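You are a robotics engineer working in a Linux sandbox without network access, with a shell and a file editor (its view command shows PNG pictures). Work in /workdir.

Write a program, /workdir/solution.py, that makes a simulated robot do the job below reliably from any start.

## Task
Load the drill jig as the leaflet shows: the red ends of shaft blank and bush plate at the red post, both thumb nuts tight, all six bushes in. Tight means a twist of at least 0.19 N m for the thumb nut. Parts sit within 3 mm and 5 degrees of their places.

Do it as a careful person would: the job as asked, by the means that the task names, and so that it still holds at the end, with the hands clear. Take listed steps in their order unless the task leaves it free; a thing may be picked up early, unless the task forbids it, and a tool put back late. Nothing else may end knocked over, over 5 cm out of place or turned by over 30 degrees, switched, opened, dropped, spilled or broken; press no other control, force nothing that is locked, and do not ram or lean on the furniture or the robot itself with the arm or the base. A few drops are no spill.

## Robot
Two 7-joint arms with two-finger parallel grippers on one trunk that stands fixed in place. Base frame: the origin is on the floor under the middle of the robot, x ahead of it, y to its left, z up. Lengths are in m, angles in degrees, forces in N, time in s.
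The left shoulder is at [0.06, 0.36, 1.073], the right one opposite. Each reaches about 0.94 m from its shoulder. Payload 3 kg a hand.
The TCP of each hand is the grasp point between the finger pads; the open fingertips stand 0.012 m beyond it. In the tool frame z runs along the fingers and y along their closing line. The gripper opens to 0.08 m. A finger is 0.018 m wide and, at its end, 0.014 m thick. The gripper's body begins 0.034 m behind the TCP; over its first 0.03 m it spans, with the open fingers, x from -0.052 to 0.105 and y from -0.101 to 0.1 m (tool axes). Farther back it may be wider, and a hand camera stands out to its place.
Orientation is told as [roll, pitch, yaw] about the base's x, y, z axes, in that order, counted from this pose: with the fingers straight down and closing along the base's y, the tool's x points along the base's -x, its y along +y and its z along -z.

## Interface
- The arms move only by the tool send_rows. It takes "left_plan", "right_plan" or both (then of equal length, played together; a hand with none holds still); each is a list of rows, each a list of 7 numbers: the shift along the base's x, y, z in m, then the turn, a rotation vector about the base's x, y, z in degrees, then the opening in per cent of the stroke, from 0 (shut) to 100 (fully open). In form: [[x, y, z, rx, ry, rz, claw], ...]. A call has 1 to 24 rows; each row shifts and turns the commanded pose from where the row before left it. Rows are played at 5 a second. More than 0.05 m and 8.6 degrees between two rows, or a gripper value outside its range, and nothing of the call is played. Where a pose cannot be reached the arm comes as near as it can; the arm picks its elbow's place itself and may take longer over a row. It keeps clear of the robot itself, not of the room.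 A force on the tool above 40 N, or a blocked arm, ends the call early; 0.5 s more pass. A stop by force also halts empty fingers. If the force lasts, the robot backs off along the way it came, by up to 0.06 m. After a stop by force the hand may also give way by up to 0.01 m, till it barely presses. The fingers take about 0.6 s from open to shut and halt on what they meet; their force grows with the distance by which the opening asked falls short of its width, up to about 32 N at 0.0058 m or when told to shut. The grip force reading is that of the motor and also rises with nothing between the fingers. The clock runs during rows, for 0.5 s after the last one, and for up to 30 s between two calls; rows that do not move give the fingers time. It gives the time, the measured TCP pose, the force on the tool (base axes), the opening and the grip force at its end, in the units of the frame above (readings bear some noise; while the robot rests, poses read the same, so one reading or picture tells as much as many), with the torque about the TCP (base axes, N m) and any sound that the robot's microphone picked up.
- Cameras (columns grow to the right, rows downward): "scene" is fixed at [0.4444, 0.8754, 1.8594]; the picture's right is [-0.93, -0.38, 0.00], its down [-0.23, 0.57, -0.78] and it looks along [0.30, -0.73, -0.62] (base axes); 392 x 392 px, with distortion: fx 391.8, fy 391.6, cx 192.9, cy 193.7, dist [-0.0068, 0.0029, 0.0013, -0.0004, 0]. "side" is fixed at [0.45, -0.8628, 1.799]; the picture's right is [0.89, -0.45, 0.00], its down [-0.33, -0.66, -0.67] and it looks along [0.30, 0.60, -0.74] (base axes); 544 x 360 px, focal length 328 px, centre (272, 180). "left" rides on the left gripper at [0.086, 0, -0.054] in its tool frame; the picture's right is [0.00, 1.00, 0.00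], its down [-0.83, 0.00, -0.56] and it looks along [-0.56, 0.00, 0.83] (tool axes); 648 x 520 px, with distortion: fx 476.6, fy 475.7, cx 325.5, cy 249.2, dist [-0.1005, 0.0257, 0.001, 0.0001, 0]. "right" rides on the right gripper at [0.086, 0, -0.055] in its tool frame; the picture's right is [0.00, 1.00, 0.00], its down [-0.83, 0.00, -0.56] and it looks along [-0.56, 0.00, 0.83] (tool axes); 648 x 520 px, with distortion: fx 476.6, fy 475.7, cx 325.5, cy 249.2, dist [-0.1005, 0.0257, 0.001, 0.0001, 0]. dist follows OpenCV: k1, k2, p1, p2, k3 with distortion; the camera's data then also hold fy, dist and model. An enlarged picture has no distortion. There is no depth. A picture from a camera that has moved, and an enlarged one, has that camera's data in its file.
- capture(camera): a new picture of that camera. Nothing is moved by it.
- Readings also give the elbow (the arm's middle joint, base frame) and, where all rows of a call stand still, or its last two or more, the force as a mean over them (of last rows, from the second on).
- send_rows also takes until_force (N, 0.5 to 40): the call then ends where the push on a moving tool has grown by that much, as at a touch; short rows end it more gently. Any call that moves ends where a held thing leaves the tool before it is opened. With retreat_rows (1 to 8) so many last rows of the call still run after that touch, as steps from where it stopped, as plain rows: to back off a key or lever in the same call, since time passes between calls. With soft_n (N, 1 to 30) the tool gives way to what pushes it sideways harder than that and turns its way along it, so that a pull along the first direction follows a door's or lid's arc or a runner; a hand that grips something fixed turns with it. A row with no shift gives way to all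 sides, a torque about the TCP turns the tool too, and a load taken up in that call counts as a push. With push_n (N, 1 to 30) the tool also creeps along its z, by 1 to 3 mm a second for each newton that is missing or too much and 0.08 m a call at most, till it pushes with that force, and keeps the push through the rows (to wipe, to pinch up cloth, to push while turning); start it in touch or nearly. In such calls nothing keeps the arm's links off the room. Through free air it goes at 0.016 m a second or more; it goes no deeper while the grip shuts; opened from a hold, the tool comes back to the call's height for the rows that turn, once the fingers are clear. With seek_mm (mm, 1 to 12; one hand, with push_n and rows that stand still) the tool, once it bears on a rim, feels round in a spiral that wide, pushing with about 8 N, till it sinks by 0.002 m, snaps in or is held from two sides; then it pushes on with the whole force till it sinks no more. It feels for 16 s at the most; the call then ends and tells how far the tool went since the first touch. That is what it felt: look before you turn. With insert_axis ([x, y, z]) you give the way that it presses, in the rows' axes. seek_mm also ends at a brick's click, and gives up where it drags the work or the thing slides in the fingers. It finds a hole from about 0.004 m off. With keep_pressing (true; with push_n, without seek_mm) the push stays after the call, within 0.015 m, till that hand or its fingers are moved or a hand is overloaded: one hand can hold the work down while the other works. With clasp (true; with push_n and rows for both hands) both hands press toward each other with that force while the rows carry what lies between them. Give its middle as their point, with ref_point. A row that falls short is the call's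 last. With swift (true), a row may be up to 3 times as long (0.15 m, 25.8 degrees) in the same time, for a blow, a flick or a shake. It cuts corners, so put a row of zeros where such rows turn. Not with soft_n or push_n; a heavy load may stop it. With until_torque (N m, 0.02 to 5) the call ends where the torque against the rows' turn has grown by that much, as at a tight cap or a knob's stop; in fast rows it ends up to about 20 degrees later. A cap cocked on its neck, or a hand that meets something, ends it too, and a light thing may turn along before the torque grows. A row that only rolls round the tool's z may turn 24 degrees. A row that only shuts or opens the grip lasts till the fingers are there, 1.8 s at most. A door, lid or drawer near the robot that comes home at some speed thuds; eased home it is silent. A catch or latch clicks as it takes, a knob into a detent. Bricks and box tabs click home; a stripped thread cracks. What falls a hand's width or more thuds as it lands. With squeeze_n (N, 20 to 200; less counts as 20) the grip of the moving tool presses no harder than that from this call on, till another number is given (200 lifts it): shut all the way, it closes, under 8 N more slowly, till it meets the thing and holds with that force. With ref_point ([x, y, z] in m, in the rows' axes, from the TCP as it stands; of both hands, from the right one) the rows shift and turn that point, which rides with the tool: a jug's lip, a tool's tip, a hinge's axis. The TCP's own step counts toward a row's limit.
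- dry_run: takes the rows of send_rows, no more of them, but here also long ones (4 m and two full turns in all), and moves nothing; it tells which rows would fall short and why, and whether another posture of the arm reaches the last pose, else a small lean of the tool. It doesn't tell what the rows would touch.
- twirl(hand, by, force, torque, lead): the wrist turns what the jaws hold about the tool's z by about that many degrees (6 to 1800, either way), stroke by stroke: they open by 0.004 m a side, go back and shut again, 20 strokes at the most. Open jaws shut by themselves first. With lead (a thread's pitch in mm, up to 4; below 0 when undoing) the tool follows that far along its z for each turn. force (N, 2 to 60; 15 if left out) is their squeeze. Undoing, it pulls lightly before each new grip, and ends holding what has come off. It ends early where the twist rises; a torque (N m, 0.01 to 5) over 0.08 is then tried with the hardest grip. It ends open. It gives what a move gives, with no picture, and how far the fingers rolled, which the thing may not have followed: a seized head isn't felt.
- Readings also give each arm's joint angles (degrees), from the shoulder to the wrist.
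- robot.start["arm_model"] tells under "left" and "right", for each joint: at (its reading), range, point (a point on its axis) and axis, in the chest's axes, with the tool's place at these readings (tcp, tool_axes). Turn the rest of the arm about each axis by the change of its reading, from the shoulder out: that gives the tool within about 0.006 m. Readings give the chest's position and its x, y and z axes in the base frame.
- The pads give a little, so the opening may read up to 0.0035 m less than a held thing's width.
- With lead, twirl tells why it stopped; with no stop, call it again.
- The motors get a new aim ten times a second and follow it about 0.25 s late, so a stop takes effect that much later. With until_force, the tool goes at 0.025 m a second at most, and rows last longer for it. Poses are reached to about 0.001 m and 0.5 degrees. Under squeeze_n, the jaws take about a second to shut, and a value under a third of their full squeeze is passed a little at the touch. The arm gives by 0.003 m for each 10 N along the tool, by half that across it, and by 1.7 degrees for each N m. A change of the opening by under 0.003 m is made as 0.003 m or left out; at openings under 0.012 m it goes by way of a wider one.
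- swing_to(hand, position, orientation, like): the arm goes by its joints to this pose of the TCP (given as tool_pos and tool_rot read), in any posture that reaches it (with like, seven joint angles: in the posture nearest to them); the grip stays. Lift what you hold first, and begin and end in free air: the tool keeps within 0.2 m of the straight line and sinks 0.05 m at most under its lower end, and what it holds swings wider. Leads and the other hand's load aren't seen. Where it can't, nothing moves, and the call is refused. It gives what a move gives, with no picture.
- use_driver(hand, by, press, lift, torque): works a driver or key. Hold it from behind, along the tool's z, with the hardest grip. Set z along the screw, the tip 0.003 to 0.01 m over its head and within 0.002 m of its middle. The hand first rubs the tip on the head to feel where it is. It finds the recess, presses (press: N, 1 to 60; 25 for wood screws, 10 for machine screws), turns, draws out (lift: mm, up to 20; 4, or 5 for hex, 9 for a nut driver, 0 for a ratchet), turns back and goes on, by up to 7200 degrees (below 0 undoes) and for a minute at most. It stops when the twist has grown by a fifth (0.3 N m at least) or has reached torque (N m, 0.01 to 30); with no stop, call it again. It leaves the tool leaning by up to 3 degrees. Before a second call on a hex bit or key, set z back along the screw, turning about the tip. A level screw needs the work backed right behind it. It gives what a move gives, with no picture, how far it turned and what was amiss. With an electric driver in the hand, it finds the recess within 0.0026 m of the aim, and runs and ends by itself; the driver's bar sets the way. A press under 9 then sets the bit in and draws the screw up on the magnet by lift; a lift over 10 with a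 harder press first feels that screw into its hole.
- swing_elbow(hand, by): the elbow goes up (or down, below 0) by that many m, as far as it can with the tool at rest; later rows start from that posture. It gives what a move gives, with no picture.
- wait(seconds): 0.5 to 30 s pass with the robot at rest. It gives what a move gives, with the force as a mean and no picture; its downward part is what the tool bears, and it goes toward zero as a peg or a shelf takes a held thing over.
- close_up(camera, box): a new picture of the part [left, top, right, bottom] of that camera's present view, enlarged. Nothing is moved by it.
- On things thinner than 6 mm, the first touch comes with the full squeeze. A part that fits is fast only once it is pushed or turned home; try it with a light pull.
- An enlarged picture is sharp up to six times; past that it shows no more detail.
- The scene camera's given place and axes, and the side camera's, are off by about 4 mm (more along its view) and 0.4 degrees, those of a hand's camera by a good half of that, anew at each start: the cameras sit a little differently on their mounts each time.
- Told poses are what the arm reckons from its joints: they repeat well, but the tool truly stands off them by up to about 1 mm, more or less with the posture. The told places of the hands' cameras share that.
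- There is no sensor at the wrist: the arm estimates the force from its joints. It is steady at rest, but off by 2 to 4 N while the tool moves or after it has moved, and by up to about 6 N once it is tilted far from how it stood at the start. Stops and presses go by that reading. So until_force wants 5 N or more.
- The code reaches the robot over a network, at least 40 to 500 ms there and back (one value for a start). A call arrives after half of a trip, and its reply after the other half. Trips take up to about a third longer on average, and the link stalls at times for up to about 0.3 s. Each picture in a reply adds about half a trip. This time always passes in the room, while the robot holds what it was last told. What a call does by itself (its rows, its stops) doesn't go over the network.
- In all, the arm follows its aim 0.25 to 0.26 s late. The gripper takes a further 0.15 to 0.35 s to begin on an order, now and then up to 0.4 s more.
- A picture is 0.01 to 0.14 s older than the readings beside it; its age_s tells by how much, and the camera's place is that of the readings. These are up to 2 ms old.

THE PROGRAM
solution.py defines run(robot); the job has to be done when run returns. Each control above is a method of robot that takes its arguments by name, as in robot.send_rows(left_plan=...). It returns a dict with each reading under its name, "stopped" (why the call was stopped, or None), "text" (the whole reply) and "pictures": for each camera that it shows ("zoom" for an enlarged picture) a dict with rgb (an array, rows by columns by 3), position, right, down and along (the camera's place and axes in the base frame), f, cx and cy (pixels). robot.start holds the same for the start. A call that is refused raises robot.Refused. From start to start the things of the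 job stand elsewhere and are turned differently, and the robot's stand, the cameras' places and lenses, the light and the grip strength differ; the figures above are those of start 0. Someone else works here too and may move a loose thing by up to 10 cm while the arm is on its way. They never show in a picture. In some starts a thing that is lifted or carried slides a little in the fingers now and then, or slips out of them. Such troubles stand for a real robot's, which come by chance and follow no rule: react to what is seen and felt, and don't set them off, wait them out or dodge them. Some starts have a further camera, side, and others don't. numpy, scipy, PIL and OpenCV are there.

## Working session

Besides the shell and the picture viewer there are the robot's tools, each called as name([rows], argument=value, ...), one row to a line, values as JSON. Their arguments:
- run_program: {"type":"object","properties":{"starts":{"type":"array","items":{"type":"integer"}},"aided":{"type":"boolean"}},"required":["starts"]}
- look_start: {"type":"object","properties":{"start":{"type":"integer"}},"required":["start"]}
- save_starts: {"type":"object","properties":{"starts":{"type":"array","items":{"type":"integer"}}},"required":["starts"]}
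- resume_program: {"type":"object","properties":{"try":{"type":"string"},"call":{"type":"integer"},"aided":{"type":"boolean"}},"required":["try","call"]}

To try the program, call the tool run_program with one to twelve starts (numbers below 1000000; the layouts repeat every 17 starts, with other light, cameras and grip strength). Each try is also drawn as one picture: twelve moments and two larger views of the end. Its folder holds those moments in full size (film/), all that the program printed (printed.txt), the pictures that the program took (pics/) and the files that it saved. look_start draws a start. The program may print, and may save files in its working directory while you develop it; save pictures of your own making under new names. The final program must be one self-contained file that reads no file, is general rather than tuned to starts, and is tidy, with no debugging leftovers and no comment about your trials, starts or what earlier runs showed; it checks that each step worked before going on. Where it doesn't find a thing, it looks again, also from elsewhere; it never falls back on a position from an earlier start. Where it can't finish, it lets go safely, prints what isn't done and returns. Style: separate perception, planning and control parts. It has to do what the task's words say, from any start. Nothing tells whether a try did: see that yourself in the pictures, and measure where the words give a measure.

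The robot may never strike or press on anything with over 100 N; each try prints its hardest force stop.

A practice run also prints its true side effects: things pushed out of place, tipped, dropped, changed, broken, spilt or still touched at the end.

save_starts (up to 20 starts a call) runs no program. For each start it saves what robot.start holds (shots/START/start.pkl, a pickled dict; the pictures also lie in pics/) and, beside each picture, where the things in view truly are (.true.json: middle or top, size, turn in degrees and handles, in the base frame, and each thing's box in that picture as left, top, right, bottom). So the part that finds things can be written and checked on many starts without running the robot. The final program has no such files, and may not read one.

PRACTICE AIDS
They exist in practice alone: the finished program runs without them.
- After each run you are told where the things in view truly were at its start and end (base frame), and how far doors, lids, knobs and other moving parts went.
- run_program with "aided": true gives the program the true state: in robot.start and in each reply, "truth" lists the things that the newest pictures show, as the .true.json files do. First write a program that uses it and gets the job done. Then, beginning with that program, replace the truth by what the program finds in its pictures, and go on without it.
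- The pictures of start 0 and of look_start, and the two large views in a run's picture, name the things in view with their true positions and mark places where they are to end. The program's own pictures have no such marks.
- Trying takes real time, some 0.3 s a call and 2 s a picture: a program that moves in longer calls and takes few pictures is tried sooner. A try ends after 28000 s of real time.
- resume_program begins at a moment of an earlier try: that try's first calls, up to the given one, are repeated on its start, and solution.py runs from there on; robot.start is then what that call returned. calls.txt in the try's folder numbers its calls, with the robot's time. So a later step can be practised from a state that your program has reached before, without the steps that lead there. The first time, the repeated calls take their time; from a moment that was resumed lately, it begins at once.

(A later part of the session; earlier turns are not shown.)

```bash
cd /workdir && ls && wc -l src/*.py && cat src/40_bench.py
```

```text
build.py
dev
pics
runs
shots
solution.py
src
src_v19
src_v20
src_v21
src_v24
src_v25
src_v26
start0
   111 src/00_head.py
   248 src/10_shapes.py
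   231 src/20_view.py
   262 src/30_survey.py
   233 src/40_bench.py
   525 src/50_plan.py
   142 src/60_arm.py
   270 src/70_hand.py
   239 src/80_job.py
  2261 total


class Bench:
    """What stands on the bench: the things that are known by shape, and the heights of all else."""

    def __init__(self, jig, z):
        self.jig, self.z = jig, z
        self.grid = Grid(jig.middle - [0.28, 0.44, 0], jig.middle + [0.24, 0.5, 0])
        self.things, self.surveys = [jig], 0
        self.clutter = np.zeros(self.grid.shape, np.float32)
        self.area = np.ones(self.grid.shape, bool)

    def heights_of(self, things):
        heights = np.zeros(self.grid.shape, np.float32)
        for thing in things:
            points = thing.pose(thing.kind.skin)
            np.maximum.at(heights, self.grid.cells_of(points), points[:, 2] - self.z)
        return heights

    def heights(self, without=None):
        return np.maximum(self.clutter, self.heights_of(t for t in self.things if t is not without))

    def outline(self, things, margin):
        return grown(self.heights_of(things), margin) > 0

    def loose(self, kind):
        return [thing for thing in self.things if thing.kind is kind and not thing.seated]

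    def add(self, thing):
        """Know a thing by its shape from now on, and no longer as clutter."""
        self.things.append(thing)
        self.clutter[self.outline([thing], 6 * MM)] = 0
        lone = ndimage.grey_opening(self.clutter, size=(5, 5))
        np.copyto(self.clutter, lone, where=self.outline([thing], 14 * MM))
        on_cradle = thing.kind is SHAFT and abs(thing.middle[2] - self.z - SHAFT.rests[0][1]) < 3 * MM
        if on_cradle and not self.loose(CRADLE):
            self.add(Thing(CRADLE, Pose([*thing.middle[:2], self.z], thing.pose.rot)))

    def remap(self, views):
        """Take in the views of a survey: the heights, the roller stand and the rack."""
        heights, area = carve_heights(views, self.grid, self.z)
        if self.surveys:
            self.clutter = np.minimum(self.clutter, heights)
        else:
            self.clutter, self.area, self.things = heights, area, []
            self.add(self.jig)
            for pose, _ in match_pattern(STAND, views, self.grid, self.z, 1):
                self.add(Thing(STAND, pose))
        for pose, _ in match_pattern(RACK, views, self.grid, self.z, 1):
            self.things = [thing for thing in self.things if thing.kind is not RACK]
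            self.add(fit_thing(RACK, views, pose))

    def floor_under(self, place):
        """The height of the bench, or of the flat thing that lies on it, at a place."""
        floors = self.heights_of(thing for thing in self.things if thing.kind in (JIG, RACK, STAND, PLATE))
        return self.z + floors[self.grid.cells_of(place)]

    def fallen(self, thing):
        """The thing on the floor right under where it was."""
        height = self.floor_under(thing.middle) + thing.kind.rests[0][1]
        return Thing(thing.kind, thing.pose.shifted(min(height - thing.middle[2], 0) * Z))

    def hidden_by_others(self, thing=None):
        """A test of which points the other known things hide from an eye."""
        tops = self.z + self.heights_of(other for other in self.things if other is not thing)

        def hidden(eye, points):
            rays = points[:, None] + unit(eye - points)[:, None] * np.arange(2, 90, 2)[:, None] * MM
            return np.any(tops[self.grid.cells_of(rays)] > rays[..., 2], axis=1)
        return hidden

    def candidates(self, kind, views):
        """The unexplained places that look like this kind of thing: as it usually lies, then any other way."""
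        stand = grown(self.heights_of(thing for thing in self.things if thing.kind is STAND), 8 * MM)
        tall = np.maximum(ndimage.grey_opening(self.clutter, size=(15, 15)), stand) > 50 * MM
        taken = tall | self.outline([thing for thing in self.things if thing.kind is not RACK], 3 * MM)
        on_bench = ndimage.binary_dilation(self.area, iterations=4)
        for pose, _ in match_pattern(kind, views, self.grid, self.z, 16 if kind is BUSH else 6):
            cell = self.grid.cells_of(pose.pos)
            if on_bench[cell] and not (taken[cell] and kind in SMALL_KINDS):
                guess = Thing(kind, self.first_guess(kind, pose))
                fits = [] if kind in SMALL_KINDS else self.resting_fits(guess, views)
                yield next(filter(is_sure, fits), guess)
        known = self.heights_of(self.things)
        floors, ceilings = grown(known, 2 * MM) + 1 * MM, grown(known, 14 * MM) + kind.size + 5 * MM
        alike = self.outline([thing for thing in self.things if thing.kind is kind], 0)
        floors[ndimage.binary_dilation(tall | alike, iterations=3) | ~on_bench] = math.inf
        for spot in mark_spots(kind, views, self.grid, self.z, floors, ceilings):
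            yield Thing(kind, Pose(spot - LOOKS[kind].mark))

    def first_guess(self, kind, pose):
        rise = kind.rests[0][1] - kind.middle[2]
        in_rack = kind is BUSH and self.floor_under(pose.pos) > self.z + 10 * MM
        return pose.shifted((rise + in_rack * (RACK_HEIGHT - SHANK_LENGTH)) * Z)

    def ways_to_rest(self, thing):
        """Lists of poses that a thing seen roughly here may have, the likelier lists first."""
        kind, place = thing.kind, np.array([*thing.middle[:2], self.z])
        seats = [self.jig.pose @ seat for step in STEPS if step.kind is kind for seat in step.seats]
        yield [seat for seat in seats if norm((seat(LOOKS[kind].mark) - thing.mark)[:2]) < 20 * MM]
        if kind not in SMALL_KINDS:
            for rot, height in kind.rests:
                rots = [turn(Z, yaw) @ level_axes(thing.pose) @ rot for yaw in ((0,) if rot is UPRIGHT else (0, 180))]
                yield [Pose(place + height * Z - rot @ kind.middle, rot) for rot in rots]
            return
        floor = self.floor_under(place)
        if kind is BUSH and floor > self.z + 10 * MM:
            yield [Pose([*place[:2], floor - SHANK_LENGTH])]
        poses = [pose for rest in kind.rests for pose in resting_poses(kind, rest, np.array([*place[:2], floor]))]
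        yield [pose for pose in poses if abs(pose.rot[2, 2]) > 0.99]
        yield [pose for pose in poses if abs(pose.rot[2, 2]) <= 0.99]

    def falls(self, thing, draws, count=1000):
        """A stack of poses at random in which a thing with its mark about here lies on or leans against the others."""
        kind = thing.kind
        leans = {VEE: (90, 180), SHAFT: (25, 0), PLATE: (20, 180)}.get(kind, (180, 0))
        rots = Rotation.from_euler("ZYX", draws.uniform(-1, 1, (count, 3)) * [180, *leans], degrees=True).as_matrix()
        poses = Pose(thing.mark + draws.normal(0, 4.5 * MM, (count, 3)) - rots @ LOOKS[kind].mark, rots)
        points = poses.each(few_points(kind))
        sunk = self.z + self.heights_of(self.things)[self.grid.cells_of(points)] - points[..., 2]
        poses.pos[:, 2] += np.quantile(sunk, 0.97, axis=1)
        return poses

    def ways_to_fall(self, thing, views, draws):
        """Of many falls, those whose colours suit the views best; a bush's plain colour tells nothing."""
        kind, found = thing.kind, []
        stacks, kept = (1, 250) if kind in SMALL_KINDS else (20, 80)
        for _ in range(stacks):
            poses = self.falls(thing, draws)
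            found += zip(colour_share(kind, poses, views) * (kind is not BUSH), poses)
        return [pose for _, pose in sorted(found, key=lambda fall: -fall[0])[:kept]]

    def credit(self, fit, views):
        """A fit's support, less something if it is sunk into the bench or hangs in the air.

        It has none if the colours are wrong, or if it is inside a known thing or is that thing over again.
        """
        kind, points = fit.kind, fit.pose(fit.kind.skin)
        depths = self.z + self.heights_of(self.things)[self.grid.cells_of(points)] - points[:, 2]
        sunk, hanging = (self.z - points[:, 2].min()) / MM, -depths.max() / MM
        if (any(norm(other.middle - fit.middle) < 12 * MM for other in self.things if other.kind is kind)
                or sunk > 3 or (depths > 2 * MM).mean() > 0.35
                or colour_share(kind, fit.pose[None], views)[0] < LOOKS[kind].least_share):
            return 0.0
        return fit.support - 0.05 * np.clip(max(sunk, hanging) - 1.2, 0, 2.5)

    def fits_of(self, kind, poses, views, **options):
        hidden = self.hidden_by_others()
        fits = [fit_thing(kind, views, pose, hidden=hidden, **options) for pose in poses]
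        fits = [Thing(kind, fit.pose, self.credit(fit, views) * min(share_in_sight(fit, views, hidden) / 0.6, 1))
                for fit in fits if fit.support > 0.2]
        return [fit for fit in fits if fit.support > 0.2]

    def resting_fits(self, thing, views):
        """Fits of the ways to rest, as far as they have to be tried; the best first."""
        fits = []
        for poses in self.ways_to_rest(thing):
            fits += self.fits_of(thing.kind, poses, views)
            if any(map(is_sure, fits)):
                break
        return sorted(fits, key=support_of, reverse=True)

    def tumbled_fits(self, thing, views):
        """Fits that are free to lean any way: from many poses at random, then from more round the best."""
        kind, draws = thing.kind, np.random.default_rng(self.surveys)
        slack = np.array({SHAFT: (5, 5, 5, 0, 3, 3), PLATE: (5, 5, 5, 15, 3, 3)}.get(kind, (5, 5, 5, 15, 15, 15)))
        poses, fits = self.ways_to_fall(thing, views, draws), []
        for reaches_mm in ((7, 5, 3, *FINE_MM), COARSE_MM, FINE_MM):
            fits += self.fits_of(kind, poses, views, reaches_mm=reaches_mm, slack=slack)
            fits.sort(key=support_of, reverse=True)
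            poses = [nudged(fit.pose, draws.normal(0, 0.5, 6) * in_si(slack), level_axes(fit.pose), fit.middle)
                     for fit in fits[:8] for _ in range(5)]
        return fits

    def recognise(self, thing, views):
        """The best fit to the views of a thing that was seen roughly here, or None if it isn't there."""
        if not views:
            return None
        fits = self.resting_fits(thing, views)
        if not any(map(is_sure, fits)):
            for tumbled in self.tumbled_fits(thing, views)[:1]:
                fits += self.resting_fits(tumbled, views)
                if all(tumbled.support > fit.support + 0.08 for fit in fits):
                    fits.append(tumbled)
        best = max(fits, key=support_of, default=None)
        return best if best and best.support > LOOKS[thing.kind].least_support else None

    def correction(self, view):
        """The small shift that takes the jig to where this view shows it: the arm errs with its posture."""
        plates = [thing for thing in self.things if thing.kind is PLATE and thing.seated]
        base = plates[0] if plates else self.jig
        hidden = self.hidden_by_others(base) if not plates else None
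        seen = fit_thing(base.kind, [view], base.pose, FINE_MM, (0.7, 0.7, 0.5, 0, 0, 0.15), hidden)
        return seen.pose @ base.pose.inverse() if seen.support > 0.3 else Pose(0 * Z)

    def seat_of(self, thing, seats):
        """The seat that a thing has come to lie in, if any. A nut has yet to be tightened."""
        for seat, spin in product(seats, thing.kind.spins if thing.kind is not NUT else ()):
            pose = self.jig.pose @ seat @ Pose(0 * Z, turn(Z, spin))
            if norm(pose.pos - thing.pose.pos) < 1.5 * MM and angle_between(pose.axis(2), thing.pose.axis(2)) < 3:
                if thing.kind.spins is ANY_SPIN or angle_apart(pose, thing.pose) < 3:
                    return seat
        return None

    def distance_to_jig(self, thing):
        x, y, _ = abs(self.jig.pose.local(thing.middle))
        return math.hypot(max(x - POST_X, 0), y)


def locate_jig(views, rough):
    """Measure the jig and the bench's level, and calibrate the camera on the way. None if that fails."""
    grid = Grid(rough.pos - [0.1, 0.16, 0], rough.pos + [0.06, 0.16, 0])
    z = bench_level(views, grid, rough.pos[2] + np.arange(-24, 25, 3) * MM)
    grid, slack = Grid(rough.pos - [0.26, 0.3, 0], rough.pos + [0.12, 0.3, 0]), (10, 10, 10, 0, 0, 3)
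    bodies = [Body(kind.edges, pose, slack)
              for kind in (JIG, PLATE) for pose, _ in match_pattern(kind, views, grid, z, 1)]
    if not bodies or bodies[0].edges is not JIG.edges:
        return None
    jig, guess = bodies[0], bodies[0].pose
    fit_bodies(views, bodies, (6, 5, *COARSE_MM), calibrate=True)
    starts = [jig.pose] + [Pose([*guess.pos[:2], jig.pose.pos[2]], turn(Z, yaw) @ guess.rot) for yaw in (-2, 0, 2)]
    jig.pose = max((fit_thing(JIG, views, pose) for pose in starts), key=lambda fit: fit.support).pose
    fit_bodies(views, bodies, FINE_MM, calibrate=True)
    return Bench(Thing(JIG, jig.pose, seated=True), jig.pose.pos[2]) if jig.support > 0.4 else None


def is_seated(thing, views, seat, bench):
    """Whether the views show the thing well within the tolerance of this seat."""
    fit = fit_thing(thing.kind, views, seat, FINE_MM, (0.6, 0.6, 1.5, 1, 1, 1), bench.hidden_by_others(thing))
    near = norm(fit.middle - seat(thing.kind.middle)) < 2 * MM and angle_apart(fit.pose, seat) < 3
    return near and fit.support > 0.42
```

```bash
cd /workdir && cat src/80_job.py
```

```text
# ======================================================================================
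# The job
# ======================================================================================

PARKED_LEFT = Pose([0.38, 0.45, 1.2], hand_rot(0))
OVERVIEWS = ((0.58, -0.27), (0.62, -0.08), (0.62, -0.46), (0.74, -0.27), (0.46, -0.2))
# Views of the bench round the jig: the place looked at, from the jig's middle; yaw, tilt and distance.
SURVEY = ((-0.04, -0.22, 0, 22, 0.32), (-0.04, -0.10, 90, 5, 0.26), (-0.02, -0.20, 180, 10, 0.30),
          (-0.05, 0.0, 180, 34, 0.30), (0.0, 0.10, 180, 10, 0.28), (0.0, 0.24, 180, 12, 0.28),
          (-0.04, 0.07, 90, 10, 0.24), (-0.04, 0.06, 0, 0, 0.26), (-0.03, 0.26, 0, 0, 0.30),
          (-0.04, 0.31, -65, 20, 0.30), (0.0, 0.30, -90, 12, 0.26), (-0.04, 0.20, -65, 34, 0.30),
          (-0.04, -0.08, -85, 5, 0.24))
SPARE_ATTEMPTS = 12


class Job:
    def __init__(self, robot):
        self.robot, self.hand = robot, Hand(robot)
        self.open_seats = {step.kind: list(step.seats) for step in STEPS}
        self.looks_round, self.lost_at, self.failures, self.faults = 0, {}, [], []

    @property
    def bench(self):
        return self.hand.bench

    # ---- finding the things

    def find_jig(self):
        grid = Grid((0.3, -0.7), (1.0, 0.2), 3 * MM)
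        for x, y in OVERVIEWS:
            self.hand.go_to_see(np.array([x, y, BENCH_HEIGHT]), 0, 22, 0.52)
            found = match_pattern(JIG, [self.hand.look()], grid, BENCH_HEIGHT, 1)
            if found and found[0][1] > 0.82:
                return found[0][0]
        raise Setback("the jig is not to be seen")

    def survey_views(self, jig_place):
        """Views all round the jig; each further survey looks from somewhere else."""
        *shift, more_yaw = np.sin(np.array([2.4, 1.3, 4.0]) * self.looks_round) * [0.025, 0.025, 20]
        self.looks_round += 1
        self.hand.arm.opening, views = STROKE, []
        for dx, dy, yaw, tilt, distance in SURVEY:
            if self.hand.go_to_see(jig_place + [*np.add(shift, (dx, dy)), 10 * MM], yaw + more_yaw, tilt, distance):
                views.append(self.hand.look())
        return views

    def survey(self):
        """Map the bench, and find each part that isn't known yet."""
        if self.bench is None:
            rough = self.find_jig()
            views = self.survey_views(rough.pos)
            self.hand.bench = locate_jig(views, rough)
            if self.bench is None:
                raise Setback("the jig can't be measured")
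        else:
            views = self.survey_views(self.bench.jig.pose.pos)
        self.bench.remap(views)
        for kind in self.open_seats:
            if self.missing(kind):
                self.look_for(kind, views)
        self.bench.surveys += 1

    def troubles(self, thing):
        """How many attempts of this step have failed where the thing is."""
        return sum(norm(thing.middle - pose.pos) < 25 * MM for pose in self.failures)

    def missing(self, kind):
        """Whether too few things of this kind are known. One that keeps failing may be something else."""
        return sum(self.troubles(thing) < 3 for thing in self.bench.loose(kind)) < len(self.open_seats[kind])

    def look_for(self, kind, views):
        """Examine the likely places in turn; if a thing was lost, the sure ones and those nearest to it first."""
        candidates = self.bench.candidates(kind, views)
        if kind in self.lost_at:
            candidates = sorted(candidates, key=lambda it: (not is_sure(it), norm((it.mark - self.lost_at[kind])[:2])))
        for candidate in candidates:
            self.examine(candidate, views)
            if not self.missing(kind):
                return

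    def examine(self, candidate, wide_views=()):
        """Note the thing, if it lies about there. A small one needs close views, a long one those of a survey."""
        kind, bench = candidate.kind, self.bench
        if all(norm((thing.middle - candidate.middle)[:2]) > 10 * MM for thing in bench.loose(kind)):
            thing = self.look_closely(candidate) if kind in SMALL_KINDS else bench.recognise(candidate, wide_views)
            if thing:
                bench.add(thing)

    def look_closely(self, thing):
        """The small thing that lies about there, or None. If it was at the rim of the views, look at it anew."""
        for _ in range(2):
            views, aim = self.hand.views_of(thing.kind, thing.pose), thing.middle
            thing = self.bench.recognise(thing, views)
            if thing is None or norm((thing.middle - aim)[:2]) < 12 * MM:
                break
        return thing

    def next_thing(self, kind):
        """The loose thing of this kind to go on with: one that lies on its side first, a troublesome one last."""
        def rank(thing):
            place = -thing.middle[2] if kind is BUSH else self.bench.distance_to_jig(thing)
            return self.troubles(thing), thing.upright, place

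        for _ in range(2):
            if not self.bench.loose(kind):
                self.survey()
        if not self.bench.loose(kind):
            raise Setback(f"no {kind.name} is to be seen")
        return min(self.bench.loose(kind), key=rank)

    # ---- the steps

    def sits_in(self, thing, seat):
        """Whether the thing is seen in its seat, from where the hand stands or else from nearby."""
        hand = self.hand
        return (is_seated(thing, [hand.look_round(thing.kind, seat)], seat, self.bench)
                or is_seated(thing, hand.views_of(thing.kind, seat), seat, self.bench))

    def seat_one(self, step, thing, transfer):
        hand = self.hand
        seat = hand.insert(step)
        tight = step.kind is NUT and hand.screw_down(seat)
        if hand.load:
            hand.let_go()
        hand.rise()
        if not self.sits_in(thing, seat):
            if not tight:
                raise Setback(f"the {step.kind.name} doesn't sit in its place")
            self.faults.append("a thumb nut is tight but doesn't seem to be down")
        elif step.kind is NUT and not tight:
            self.faults.append("a thumb nut is not tight")
        self.note_seated(thing, transfer.seat)

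    def note_seated(self, thing, seat):
        thing.pose, thing.seated = self.bench.jig.pose @ seat, True
        self.open_seats[thing.kind].remove(seat)

    def move_aside(self, thing, move):
        hand = self.hand
        if isinstance(move, Slide):
            hand.slide(move)
        else:
            hand.take(thing, move)
            if isinstance(move, Turnover):
                hand.turn_over(move)
            else:
                hand.set_down(move.target)
        self.look_again(thing)

    def carry_out(self, step, thing, move):
        if move.seat is None:
            self.move_aside(thing, move)
        else:
            self.hand.take(thing, move)
            self.seat_one(step, thing, move)
        self.hand.arm.raise_elbow()

    def attempt(self, step, thing, transfer):
        """Carry out a transfer. After a setback, get the hand free and empty, look again, and give False."""
        hand = self.hand
        try:
            self.carry_out(step, thing, transfer)
            return True
        except Setback as setback:
            print(f"Setback: {setback}.")
        try:
            hand.rise(25 * MM)
            if hand.load:
                hand.set_down(hand.planner(thing).place_for(hand.load))
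        except Setback as setback:
            print(f"Setback: {setback}.")
        if hand.load:
            raise Setback(f"the {step.kind.name} can't be put down")
        hand.arm.raise_elbow()
        self.look_again(thing)
        return False

    def look_again(self, thing):
        """Forget where a thing is, and look for it where it was last, then all round."""
        self.bench.things = [other for other in self.bench.things if other is not thing]
        self.lost_at[thing.kind] = thing.mark
        self.examine(self.bench.fallen(thing))
        if self.missing(thing.kind):
            self.survey()

    def clear_tight_places(self, step):
        """Move aside, while the jig is still low, those of a later step's things that it would hem in."""
        for _ in range(3):
            moves = ((thing, self.hand.planner(thing).early_move(step)) for thing in self.bench.loose(step.kind))
            if all(self.attempt(step, thing, move) for thing, move in moves if move):
                return

    def do_step(self, step):
        """Fill the step's seats."""
        seats, self.failures = self.open_seats[step.kind], []
        for _ in range(2 * len(seats) + SPARE_ATTEMPTS):
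            thing = self.next_thing(step.kind)
            seat = self.bench.seat_of(thing, seats)
            transfer = None if seat else self.hand.planner(thing).next_move(step, seats, self.failures)
            if seat:
                self.note_seated(thing, seat)
            elif transfer is None:
                print(f"Setback: the hand has no room at the {step.kind.name}.")
                self.failures.append(Pose(thing.middle))
                self.bench.things.remove(thing)
                self.survey()
            elif not self.attempt(step, thing, transfer):
                self.failures.append(transfer.pick)
            if not seats:
                return
        raise Setback(f"too many attempts at the {step.kind.name} have failed")

    def clear_off(self):
        hand = self.hand
        if hand.load:
            hand.arm.feel_down(hand.arm.pose.shifted(-0.2 * Z), 6.0)
            hand.let_go()
        hand.arm.rise_clear()

    def run(self):
        try:
            Arm(self.robot, "left").move(PARKED_LEFT)
            self.survey()
            if any(map(self.missing, self.open_seats)):
                self.survey()
            for step in STEPS:
                if step.kind in (NUT, BUSH):
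                    self.clear_tight_places(step)
            for step in STEPS:
                self.do_step(step)
        except (Setback, self.robot.Refused) as trouble:
            print(f"Stopped: {trouble}.")
        self.clear_off()
        self.faults += [f"{len(seats)} x {kind.name} not in place" for kind, seats in self.open_seats.items() if seats]
        print("Not done: " + "; ".join(self.faults) + "." if self.faults else "The jig is loaded.")


def run(robot):
    Job(robot).run()
```

```bash
cd /workdir && cat src/50_plan.py
```

```text
# ======================================================================================
# Planning: grips, clearance and reach
# ======================================================================================

STROKE, FINGER_REACH = 80 * MM, 12 * MM
ROOMS_TO_PICK, ROOM_TO_LET_GO = ((4 * MM, 0.0), (2 * MM, 2.5)), 2.2 * MM
# Coming closer to something than a margin, and lower over it than the headroom, costs that much.
MARGINS, MARGIN_COSTS = np.array([12, 8, 4, 2, 0]) * MM, np.array([0.5, 1.5, 4.0, 14.0, math.inf])
FINGER_HEADROOM, BODY_HEADROOM = 0.9 * MM, np.array([8, 6, 4, 2.5, 1.5]) * MM
TRAVEL_HEADROOM, ROUGH_STRIDE = 12 * MM, 23
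DETOUR_COST, EASY_COST, WORST_COST = 4.0, 17.0, 85.0


def hand_body():
    """Points on the palm, the camera and the wrist, in the tool's axes."""
    palm = blocks(((-20, -101, -95), (20, 101, -34.5)), step=6 * MM)
    palm[:, 0] *= np.interp(palm[:, 2], (-90 * MM, -34.5 * MM), (1.6, 1.0))
    lens = block((-13 * MM, -13 * MM, -25 * MM), (13 * MM, 13 * MM, 0), 5 * MM) @ turn(Y, -34).T
    rest = blocks(((-53, -16, -80), (-29, 16, -45)), ((25, -13, -90), (80, 13, -63)), step=6 * MM)
    return np.vstack([palm, lens + [84 * MM, 0, -56 * MM], rest, drum(45 * MM, -0.2, -0.105, 12 * MM)])


HAND_BODY = hand_body()
FINGERS = np.vstack([block(*box, 3.5 * MM) for box in finger_boxes(2 * MM)])
FINGER_SHIFTS = np.sign(FINGERS) * Y / 2


def finger_skin(gap, stride=1):
    """Points on the fingers at an opening, or at each of an array of openings."""
    return FINGERS[::stride] + np.multiply.outer(gap - 2 * MM, FINGER_SHIFTS[::stride])


@dataclass(eq=False)
class Grip:
    """A way to hold a thing: the tool's pose in the thing's axes, and the width between the pads.

    With sweep, the tool stands that far off the thing's middle, and the fingers draw it in.
    A grip that isn't firm may let the thing swivel, and serves only to carry it to a free spot.
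    """
    tool: Pose
    width: float
    cost: float
    sweep: float = 0.0
    firm: bool = True

    @property
    def least_gap(self):
        """With the fingers closer than this, the thing isn't held this way."""
        return self.width - 3.5 * MM if self.firm else 5 * MM

    def gap(self, room):
        return self.width + 2 * (self.sweep + room)

    def gaps(self, room):
        """The openings that the fingers go through as they close."""
        return np.linspace(self.gap(room), self.width, 2 if np.max(self.sweep) > 3 * MM else 1)


def round_grips(radius, z0, z1):
    """Grips across a round wall that reaches from z0 to z1."""
    wall = np.linspace(z0, z1, 20)[:, None] * Z
    tilts = np.array([6, 12, 21, 30, 38, 45, 52, 60, 69, 90, 135, 142, 150])
    for tilt, back, aside in product([0, *tilts, *-tilts, 180], np.arange(2, 13, 1.5), (0, 3, -3, 6, -6, 8.5, -8.5)):
        rot = hand_rot(0, tilt)
        tool = Pose(wall.mean(axis=0) - rot @ [aside * MM, 0, back * MM], rot)
        x, _, z = tool.local(wall).T / MM
        held = ((np.abs(x) < 8.6) & (z < 11.6)).mean() * (z1 - z0) / MM
        if held > 4.2:
            cost = 0.25 * max(8 - held, 0) ** 2 + min(abs(tilt) / 15, 3) + abs(aside) / 4 + 0.1 * abs(back - 6.5)
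            yield Grip(tool, 2 * radius, cost)


def vee_grips():
    for yaw, half, cost in ((0, VEE_HALF[1], 0), (90, VEE_HALF[0], 2)):
        for tilt, back, aside in product(range(-180, 180, 5), (8, 11, 14, 17), (0, 5, -5)):
            rot = hand_rot(yaw, tilt)
            tool = Pose(VEE.middle - rot @ [aside * MM, 0, back * MM], rot)
            shallow = 0.05 * (back - 10) ** 2
            yield Grip(tool, 2 * half, cost + shallow + abs(aside) / 4 + min(abs(tilt) / 3, 12))


def bar_grips(heights_mm, width):
    for yaw, along, (index, height) in product((0, 180), range(-48, 49, 8), enumerate(heights_mm)):
        yield Grip(Pose([along * MM, 0, height * MM], hand_rot(yaw)), width, (along / 14) ** 2 + index ** 2)


def end_grips(yaw, tilts):
    """Grips at the plate's ends; at yaw 0 the plate lies on the camera's side."""
    for end, (index, tilt) in product((0, 180), enumerate(tilts)):
        tool = Pose(0 * Z, turn(Z, end)) @ Pose([130 * MM, 0, 17 * MM], hand_rot(yaw, tilt))
        yield Grip(tool, 2 * PLATE_HALF[1], index)


def face_down(grips):
    """The same grips for a plate that lies upside down."""
    return [Grip(FACE_DOWN @ grip.tool, grip.width, grip.cost) for grip in grips]


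def pinches(thing, rot, draws, count=80):
    """A stack of grips on a small thing, with the tool turned like this; the tools are in the base frame."""
    points = thing.pose(thing.kind.skin) @ rot
    low, high = points[:, 1].min(), points[:, 1].max()
    patches = points[points[:, 1] < low + 0.15 * MM], points[points[:, 1] > high - 0.15 * MM]
    ends = [patch.mean(axis=0) for patch in patches]
    aside, back, sweep = draws.uniform(-1, 1, (3, count))
    sweep *= abs(sweep) * (5 if thing.upright else 10) * MM
    tcps = (ends[0] + ends[1]) / 2 + np.stack([8 * MM * aside, sweep, 6 * MM * back - 8 * MM], axis=1)
    on_pads = [np.minimum(9 * MM - abs(patch[:, :1] - tcps[:, 0]), 12 * MM - (patch[:, 2:] - tcps[:, 2]))
               for patch in patches]
    inside = np.minimum(*(on_pad.max(axis=0) for on_pad in on_pads)) / MM
    cost = 4 + angle_between(ends[1] - ends[0], Y) / 8 + angle_between(rot[:, 2], -Z) / 15 + abs(sweep) / (3 * MM)
    cost += np.where(inside > 1.5, 0.4 * np.maximum(4 - inside, 0) ** 2, math.inf) + 12 * (thing.kind is VEE)
    return Grip(Pose(tcps @ rot.T, [rot] * count), np.full(count, high - low), cost, abs(sweep), firm=False)


def by_cost(grips):
    return sorted(grips, key=lambda grip: grip.cost)


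GRIPS = {
    VEE: by_cost(vee_grips()),
    SHAFT: by_cost(bar_grips((4, 6.5, 8.5), 2 * SHAFT_RADIUS)),
    PLATE: by_cost(bar_grips((14.5, 17, 20, 21), 2 * PLATE_HALF[1])),
    NUT: by_cost(round_grips(NUT_RADIUS, HUB_HEIGHT + 0.7 * MM, NUT_HEIGHT - 0.7 * MM)),
    BUSH: by_cost(round_grips(HEAD_RADIUS, SHANK_LENGTH + 0.7 * MM, BUSH_HEIGHT - 0.7 * MM)),
}
TURNING_GRIPS = [grip for grip in GRIPS[NUT] if grip.tool.rot[2, 2] < -0.999 and abs(grip.tool.pos[0]) < 1 * MM]
FACE_DOWN = Pose(PLATE_HEIGHT * Z, turn(X, 180))
RAISING_GRIPS, LAYING_GRIPS = face_down(end_grips(0, (30, 45, 20))), list(end_grips(180, (-8, 0)))
# A plate that hangs by its end is carried this high, and leans so that its foot meets the bench at this angle.
HANGING_HEIGHT, HANGING_ANGLE = 80 * MM, 78


@dataclass(eq=False)
class Step:
    """A step of the leaflet.

    seats are in the jig's axes, in the order to fill them. A thing first meets the jig at entry
    over its seat, is pushed in with push newtons, and may be let go any of shorts over its seat.
    """
    kind: Kind
    seats: list
    grips: list
    entry: float
    push: float
    shorts: tuple = (0.0,)


STEPS = [
    Step(VEE, [Pose([x, 0, POCKET_FLOOR]) for x in POCKET_X], GRIPS[VEE], DECK_TOP - POCKET_FLOOR, 10),
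    Step(SHAFT, [Pose([0, 0, SHAFT_LEVEL])], GRIPS[SHAFT], GROOVE - 2 * MM, 7),
    Step(PLATE, [Pose([0, 0, SHOULDER_TOP])], GRIPS[PLATE], STUD_TOP - SHOULDER_TOP, 15),
    Step(NUT, [Pose([x, 0, PLATE_TOP]) for x in (POST_X, -POST_X)], TURNING_GRIPS, STUD_TOP - PLATE_TOP, 8,
         (THREAD_LENGTH,)),
    Step(BUSH, [Pose([x, 0, PLATE_TOP - SHANK_LENGTH]) for x in BUSH_HOLE_X], GRIPS[BUSH], SHANK_LENGTH, 10,
         (0.0, 2 * MM, 4 * MM)),
]


class Reach:
    """Which tool poses suit the arm."""

    WRIST_BACK, WRIST_ASIDE, WRIST_RADIUS = 0.207, 0.088, 0.07

    def __init__(self, shoulder):
        self.shoulder = shoulder

    def wrist(self, tool):
        """Where the forearm ends."""
        along = tool.axis(2)
        behind = tool.pos - self.WRIST_BACK * along
        inward = self.shoulder - behind
        return behind + self.WRIST_ASIDE * unit(inward - (inward * along).sum(axis=-1, keepdims=True) * along)

    def middle_yaw(self, tool):
        """The yaw at which the last joint is in the middle of its range."""
        return heading(tool.pos - self.shoulder) + 45

    def angles(self, tool):
        """The tool's yaw, tilt and roll; of the yaws a full turn apart, the one that the last joint can give."""
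        angles, middle = hand_angles(tool.rot), self.middle_yaw(tool)
        angles[0] = middle + wrap(angles[0] - middle)
        return angles

    def stretch(self, tool):
        return np.linalg.norm(self.wrist(tool) - self.shoulder, axis=-1)

    def between(self, start, goal, shares):
        """Poses on the way from start to goal; it is straight unless that leads out of reach."""
        first, last = self.angles(start), self.angles(goal)
        most = max(0.68, self.stretch(start), self.stretch(goal))
        poses = [Pose(start.pos + share * (goal.pos - start.pos), hand_rot(*(first + share * (last - first))))
                 for share in shares]
        return [pose.shifted(max(self.stretch(pose) - most, 0) * unit(self.shoulder - self.wrist(pose)) * [1, 1, 0])
                for pose in poses]

    def cost(self, tool):
        stretch = self.stretch(tool)
        twist = abs(wrap(heading(tool.axis(1)) - 90 - self.middle_yaw(tool)))
        cost = np.maximum(stretch - 0.66, 0) / (10 * MM) + np.maximum(twist - 135, 0) / 10
        return np.where((0.2 < stretch) & (stretch < 0.703) & (twist < 158), cost, math.inf)

    def poses_to_see(self, camera, point, yaw, tilt, distance):
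        """The tool poses in reach that show point, those nearest to this yaw, tilt and distance first."""
        ways = product(range(-180, 180, 15), (0, 12, -12, 24), (0, 0.04))
        poses = [(camera.tool_to_see(point, hand_rot(yaw + more_yaw, tilt + more_tilt), distance + farther),
                  abs(more_yaw) / 60 + abs(more_tilt) / 4 + farther / 0.02) for more_yaw, more_tilt, farther in ways]
        costs = [cost + self.cost(pose) for pose, cost in poses]
        return [poses[index][0] for index in np.argsort(costs, kind="stable") if costs[index] < math.inf]


@dataclass(eq=False)
class Transfer:
    """A thing's way from source to target; both poses are spun to suit the grip.

    seat is the step's seat that target stands for, or None for a place on the bench.
    """
    grip: Grip
    source: Pose
    target: Pose
    seat: Pose
    room: float
    short: float
    cost: float

    @property
    def pick(self):
        return self.source @ self.grip.tool

    @property
    def way_up(self):
        """The direction that the fingers come from: above, or along the faces of a thing that leans."""
        closing = self.pick.axis(1) * self.grip.firm
        return unit(Z - closing[2] * closing)


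@dataclass(eq=False)
class Turnover(Transfer):
    """A plate's way end over end, swivelling between the pads; it is let go with the tool at last."""
    last: Pose

    @property
    def path(self):
        up, down = swing(self.pick, self.source, 90), swing(self.last, self.target, HANGING_ANGLE)
        return up[1:] + [up[-1].shifted(HANGING_HEIGHT * Z), down[-1].shifted(HANGING_HEIGHT * Z)] + down[:0:-1]


def swing(tool, plate, degrees):
    """Tool poses that raise a lying plate by the end that the tool holds, about its other end."""
    inward = (plate(PLATE.middle) - tool.pos) * [1, 1, 0]
    return [tool.shifted((norm(inward) + PLATE_HALF[0]) * ((1 - math.cos(angle)) * unit(inward) + math.sin(angle) * Z))
            for angle in np.radians(np.linspace(0, degrees, 10))]


@dataclass(eq=False)
class Slide:
    """A plate's way out of a tight place: the shut fingers press on it at pick, and draw it along way."""
    pick: Pose
    way: np.ndarray
    seat = None


def cost_of(transfer):
    return transfer.cost if transfer else WORST_COST


class Planner:
    """Plans for one thing among the others as they now stand."""

    def __init__(self, bench, reach, thing=None):
        self.bench, self.reach, self.thing = bench, reach, thing
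        heights = bench.heights(without=thing)
        self.tops = np.stack([bench.z + grown(heights, margin) for margin in MARGINS], axis=-1)
        self.spins = np.array([turn(Z, spin) for spin in (thing.kind.spins if thing else (0,))])
        self.known_holds = {}

    def headroom(self, points):
        """For each margin, how far the lowest of these points is over what lies under it."""
        return (points[..., 2:] - self.tops[self.bench.grid.cells_of(points)]).min(axis=-2)

    def wrist_is_clear(self, tools):
        return self.headroom(self.reach.wrist(tools)[..., None, :])[..., 0] > self.reach.WRIST_RADIUS

    def costs_of(self, tools, gaps, stride=1):
        """How awkward each of a stack of tool poses is; infinite if it is out of reach or touches something.

        A stride over one tries only some of the hand's points, and so gives a lower bound.
        """
        lean = np.degrees(np.arccos(np.clip(-tools.rot[:, 2, 2], -1, 1)))
        costs = self.reach.cost(tools) + np.maximum(lean - 35, 0) / 10 + 5 * abs(tools.rot[:, 2, 1])
        fingers = np.concatenate([finger_skin(gap, stride) for gap in gaps], axis=-2)
        for skin, least in ((fingers, FINGER_HEADROOM), (HAND_BODY[::stride], BODY_HEADROOM)):
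            costs += np.where(self.headroom(tools.each(skin)) < least, MARGIN_COSTS, 0).sum(axis=1)
        camera_looks_down = tools.rot[:, 2, 0] > -0.64
        return np.where(self.wrist_is_clear(tools) & camera_looks_down, costs, math.inf)

    def holds(self, pose, grip, room, lift=0.0, spun=True):
        """The best spins of a pose at which the hand has room for this grip: cost, spun pose and tool pose."""
        key = pose, grip, room, lift
        if key not in self.known_holds:
            self.known_holds[key] = list(self.find_holds(pose, grip, room, lift, spun))
        return self.known_holds[key]

    def find_holds(self, pose, grip, room, lift, spun):
        rots = pose.rot @ (self.spins if spun else self.spins[:1])
        ups = rots[:, 2] @ grip.tool.rot
        most_roll = 0.08 if grip.firm and len(self.spins) > 2 else 0.62
        rots = rots[(abs(ups[:, 1]) < most_roll) & (ups[:, 2] < -0.55)]
        if len(rots):
            tools = Pose(pose.pos + rots @ grip.tool.pos + lift * Z, rots @ grip.tool.rot)
            bounds = self.costs_of(tools, grip.gaps(room), ROUGH_STRIDE)
            best = [index for index in np.argsort(bounds)[:8] if bounds[index] < math.inf]
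            for index, cost in zip(best, self.costs_of(tools[best], grip.gaps(room)) if best else ()):
                if cost < math.inf:
                    yield cost, Pose(pose.pos, rots[index]), tools[index]

    def transfer(self, source, goals, grips, below, avoid=()):
        """The cheapest way from source to one of the goals that costs less than below, or None.

        A goal is a cost, a pose, how far over it the thing is let go, and the seat that it is.
        avoid lists tool poses that have failed before.
        """
        best, least = None, min((goal[0] for goal in goals), default=math.inf)
        for grip in grips:
            picks = [(grip.cost + more + cost + 10 * sum(are_alike(tool, other) for other in avoid), pose, tool, room)
                     for room, more in ROOMS_TO_PICK if grip.cost + more + least < below
                     for cost, pose, tool in self.holds(source, grip, room, spun=grip.firm)]
            picks = sorted(picks, key=lambda pick: pick[0])[:12]
            for goal_cost, pose, short, seat in goals:
                if not picks or picks[0][0] + goal_cost >= below:
                    continue
                for pick, place in product(picks, self.holds(pose, grip, ROOM_TO_LET_GO, short)):
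                    twist = abs(wrap(heading(pick[2].axis(1)) - heading(place[2].axis(1))))
                    cost = pick[0] + place[0] + goal_cost + twist / 360
                    if cost < below:
                        below, best = cost, Transfer(grip, pick[1], place[1], seat, pick[3], short, cost)
        return best

    def best_pinch(self, angles, draws):
        """The roomiest pinch with the tool at this yaw, tilt and roll: its cost, a lower bound of that, and itself."""
        stack = pinches(self.thing, hand_rot(*angles), draws)
        gaps = stack.gaps(ROOMS_TO_PICK[-1][0])
        bounds = stack.cost + self.costs_of(stack.tool, gaps, ROUGH_STRIDE)
        few = np.argsort(bounds)[:4 if bounds.min() < WORST_COST else 1]
        costs = stack.cost[few] + self.costs_of(stack.tool[few], gaps[:, few])
        index = few[costs.argmin()]
        tool = self.thing.pose.inverse() @ stack.tool[index]
        return costs.min(), bounds.min(), Grip(tool, stack.width[index], stack.cost[index], stack.sweep[index], False)

    @cached_property
    def roomy_pinches(self):
        """Pinches that have room, found by drawing many at random and then more round the best."""
        draws, found = np.random.default_rng(self.bench.surveys), []
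        shares = draws.uniform(-1, 1, (2000, 3))
        tries = shares * abs(shares) ** [0, 0.5, 1] * [180, 42, 28]
        for scatter in (6, 3, 0):
            found += [(*self.best_pinch(angles, draws), angles) for angles in tries]
            found.sort(key=lambda pinch: pinch[:2])
            tries = [angles + draws.normal(0, scatter, 3) for *_, angles in found[:40] for _ in range(15)]
        return by_cost(grip for cost, _, grip, _ in found[:300] if cost < WORST_COST)

    @cached_property
    def room(self):
        """For each cell of the bench, how far it is to the next thing."""
        return ndimage.distance_transform_edt((self.tops[..., -1] < self.bench.z + 3 * MM) & self.bench.area) * CELL

    def free_spots(self, room, count=2, apart=0.06):
        """Places on the bench, in easy reach, that have the most room."""
        bench, spots = self.bench, []
        away = np.linalg.norm(bench.grid.places - self.thing.middle[:2], axis=2)
        stretch = np.linalg.norm(bench.grid.places - self.reach.shoulder[:2], axis=2)
        merit = np.minimum(room, 0.06) - 0.04 * away - 0.15 * np.maximum(stretch - 0.58, 0)
        while len(spots) < count:
            place = bench.grid.places[np.unravel_index(merit.argmax(), merit.shape)]
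            merit[np.linalg.norm(bench.grid.places - place, axis=2) < apart] = -1
            spots.append(np.array([*place, bench.z]))
        return spots

    def stopovers(self, step, goals, rests):
        """Goals on the bench from which the thing can go on to the goals, or can be turned further upright.

        A thing on its side is easiest to raise if its top points toward the robot.
        """
        found = []
        for spot, rest in product(self.free_spots(self.room), rests):
            for pose in resting_poses(step.kind, rest, spot):
                onward = pose.rot[2, 2] > -0.1 and self.transfer(pose, goals, step.grips, EASY_COST)
                gain = pose.rot[2, 2] - self.thing.pose.rot[2, 2]
                if onward:
                    found.append((onward.cost, pose, 0.0, None))
                elif gain > -0.1 and not self.thing.upright:
                    away = pose.axis(2)[:2] @ unit((spot - self.reach.shoulder)[:2])
                    found.append((EASY_COST * (1 if gain > 0.3 else 2) + 4 * (1 + away), pose, 0.0, None))
        return sorted(found, key=lambda goal: goal[0])

    def goals_at(self, step, seats):
        return [(0.3 * rank + (short - step.shorts[0]) / MM, self.bench.jig.pose @ seat, short, seat)
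                for rank, seat in enumerate(seats) for short in step.shorts]

    def way_in(self, step, seats, avoid=()):
        """The thing's way straight to one of the seats, or None."""
        return self.transfer(self.thing.pose, self.goals_at(step, seats), step.grips, WORST_COST, avoid)

    def way_out(self, step, seats, below=WORST_COST, avoid=()):
        """A small thing's way to a better place to start from, or None."""
        kind, source, best = step.kind, self.thing.pose, None
        goals = self.goals_at(step, seats)[:6]
        rests = sorted(kind.ways_to_let_go, key=lambda rest: abs(rest[0][2, 2] - source.rot[2, 2]))
        tries = [(rests[:1], False), (rests[:1], True)]
        if not self.thing.upright:
            tries.append((rests[1:], False))
        for ways, with_pinches in tries:
            grips = self.roomy_pinches if with_pinches else GRIPS[kind]
            best = self.transfer(source, self.stopovers(step, goals, ways), grips, below, avoid) or best
            below = best.cost if best else below
            if below < EASY_COST - DETOUR_COST:
                break
        return best

    def room_along(self, axis, middles):
        """How far it is to the next thing from each point of a plate's middle line."""
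        points = middles[..., None, :2] + np.linspace(-PLATE_HALF[0], PLATE_HALF[0], 40)[:, None] * axis[:2]
        return self.room[self.bench.grid.cells_of(points.astype(np.float32))]

    @cached_property
    def lanes(self):
        """Poses in which the plate could lie clear of everything, the way the jig does; each with a cost."""
        rot = self.bench.jig.pose.rot
        room = np.array([self.room_along(rot[:, 0], row).min(axis=-1) for row in self.bench.grid.places])
        rooms = [(room[self.bench.grid.cells_of(spot)], spot) for spot in self.free_spots(room, 30, 15 * MM)]
        return [(max(40 - room / MM, 0) / 2, Pose(spot, rot)) for room, spot in rooms if room > PLATE_HALF[1] + 4 * MM]

    def turnover(self, source):
        """The way to turn over a plate that lies face down here, or None."""
        room = ROOMS_TO_PICK[0][0]
        picks = [(grip.cost + cost, grip)
                 for grip in RAISING_GRIPS for cost, *_ in self.holds(source, grip, room)]
        places = [(lane_cost + grip.cost + cost, lane, tool) for lane_cost, lane in self.lanes
                  for grip in LAYING_GRIPS for cost, _, tool in self.holds(lane, grip, room)]
        ways = [Turnover(grip, source, lane, None, room, 0.0, pick_cost + place_cost, tool)
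                for (pick_cost, grip), (place_cost, lane, tool) in product(picks, places)]
        return next((way for way in by_cost(ways) if max(map(self.reach.cost, way.path)) < math.inf), None)

    def way_face_up(self, avoid):
        """The first move for a plate that is face down: the turnover, or the way to a lane that allows one."""
        plate = self.thing
        if plate.pose.rot[2, 2] < -0.98 and plate.middle[2] < self.bench.z + PLATE_HEIGHT:
            turnover = self.turnover(plate.pose)
            if turnover and not any(are_alike(turnover.pick, other) for other in avoid):
                return turnover
        turnovers = [(cost, self.turnover(lane @ FACE_DOWN @ Pose(0 * Z, turn(Z, yaw))))
                     for cost, lane in self.lanes[:8] for yaw in (0, 180)]
        goals = [(cost + way.cost / 2, way.source, 0.0, None) for cost, way in turnovers if way]
        return self.transfer(plate.pose, goals, face_down(GRIPS[PLATE]), WORST_COST, avoid)

    def slide(self):
        """The way to slide the plate toward the side where it has more room, or None."""
        plate, axes = self.thing, level_axes(self.thing.pose)
        way = max((axes[:, 1], -axes[:, 1]),
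                  key=lambda way: self.room_along(axes[:, 0], plate.middle + 20 * MM * way).clip(0, 40 * MM).mean())
        points, picks = plate.pose(PLATE.skin), []
        for along, yaw in product((0, 25, -25, 50, -50), (90, -90)):
            spot = plate.middle + along * MM * axes[:, 0]
            spot[2] = points[np.linalg.norm((points - spot)[:, :2], axis=1) < 16 * MM, 2].max() + FINGER_REACH
            picks.append((abs(along) / 10, Pose(spot, axes @ hand_rot(yaw))))
        cost, pick = min(((cost + self.costs_of(pick[None], [2 * MM])[0], pick) for cost, pick in picks),
                         key=lambda pair: pair[0])
        return Slide(pick, way) if cost < WORST_COST else None

    def next_move(self, step, seats, avoid=()):
        """The thing's way to one of the seats or, where that is too awkward, to a better start."""
        direct = self.way_in(step, seats, avoid)
        if step.kind is PLATE and not direct:
            return self.thing.pose.rot[2, 2] < -0.5 and self.way_face_up(avoid) or self.slide()
        if step.kind not in SMALL_KINDS or cost_of(direct) < EASY_COST:
            return direct
        return self.way_out(step, seats, cost_of(direct) - DETOUR_COST * bool(direct), avoid) or direct

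    def early_move(self, step):
        """A way out that the thing should take now, as the loaded jig would hem it in; or None."""
        done, later = STEPS[:STEPS.index(step)], copy.copy(self.bench)
        later.things = [thing for thing in later.things if all(thing.kind is not other.kind for other in done)]
        later.things += [Thing(other.kind, later.jig.pose @ seat) for other in done for seat in other.seats]
        cost = cost_of(Planner(later, self.reach, self.thing).next_move(step, step.seats))
        return self.way_out(step, step.seats, cost - DETOUR_COST) if cost > EASY_COST else None

    def touches(self, tool, gap):
        skin = np.vstack([finger_skin(gap), HAND_BODY])
        return self.reach.cost(tool) == math.inf or self.headroom(tool(skin))[-1] < -2 * MM

    def place_for(self, load):
        """Where to put down a load that can't go in: on a free spot, or else where it came from."""
        source, kind = load.transfer.source, self.thing.kind
        places = []
        if kind in SMALL_KINDS:
            lowest = source(kind.skin)[:, 2].min()
            for spot, yaw in product(self.free_spots(self.room), range(0, 360, 30)):
                pose = Pose(spot + (source.pos[2] - lowest) * Z, turn(Z, yaw) @ source.rot)
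                tool = (pose @ load.hold.inverse()).shifted(2 * MM * Z)
                places.append((self.costs_of(tool[None], [load.transfer.grip.gap(ROOM_TO_LET_GO)])[0], pose))
        return min(places + [(WORST_COST, source)], key=lambda place: place[0])[1]

    def safe_height(self, tools, skin):
        """The least height of the tool at which a skin clears everything at all of these poses."""
        return max(tool.pos[2] - self.headroom(tool(skin))[0] for tool in tools) + TRAVEL_HEADROOM

    def is_in_free_air(self, tool, skin):
        return tool.pos[2] >= self.safe_height([tool], skin) and self.wrist_is_clear(tool)


def between_pads(hold, grip, kind):
    """A thing's pose in the tool's axes once the pads have centred it and turned it to lie flat on them."""
    if not grip.firm:
        return hold.shifted(-hold(kind.middle) * Y)
    touch = grip.tool(8 * MM * Z)
    rot = shortest_turn(hold.rot @ grip.tool.axis(1), Y) @ hold.rot
    return Pose(hold(touch) * [1, 0, 1] - rot @ touch, rot)


def are_alike(a, b):
    return norm(a.pos - b.pos) < 8 * MM and angle_apart(a, b) < 25
```

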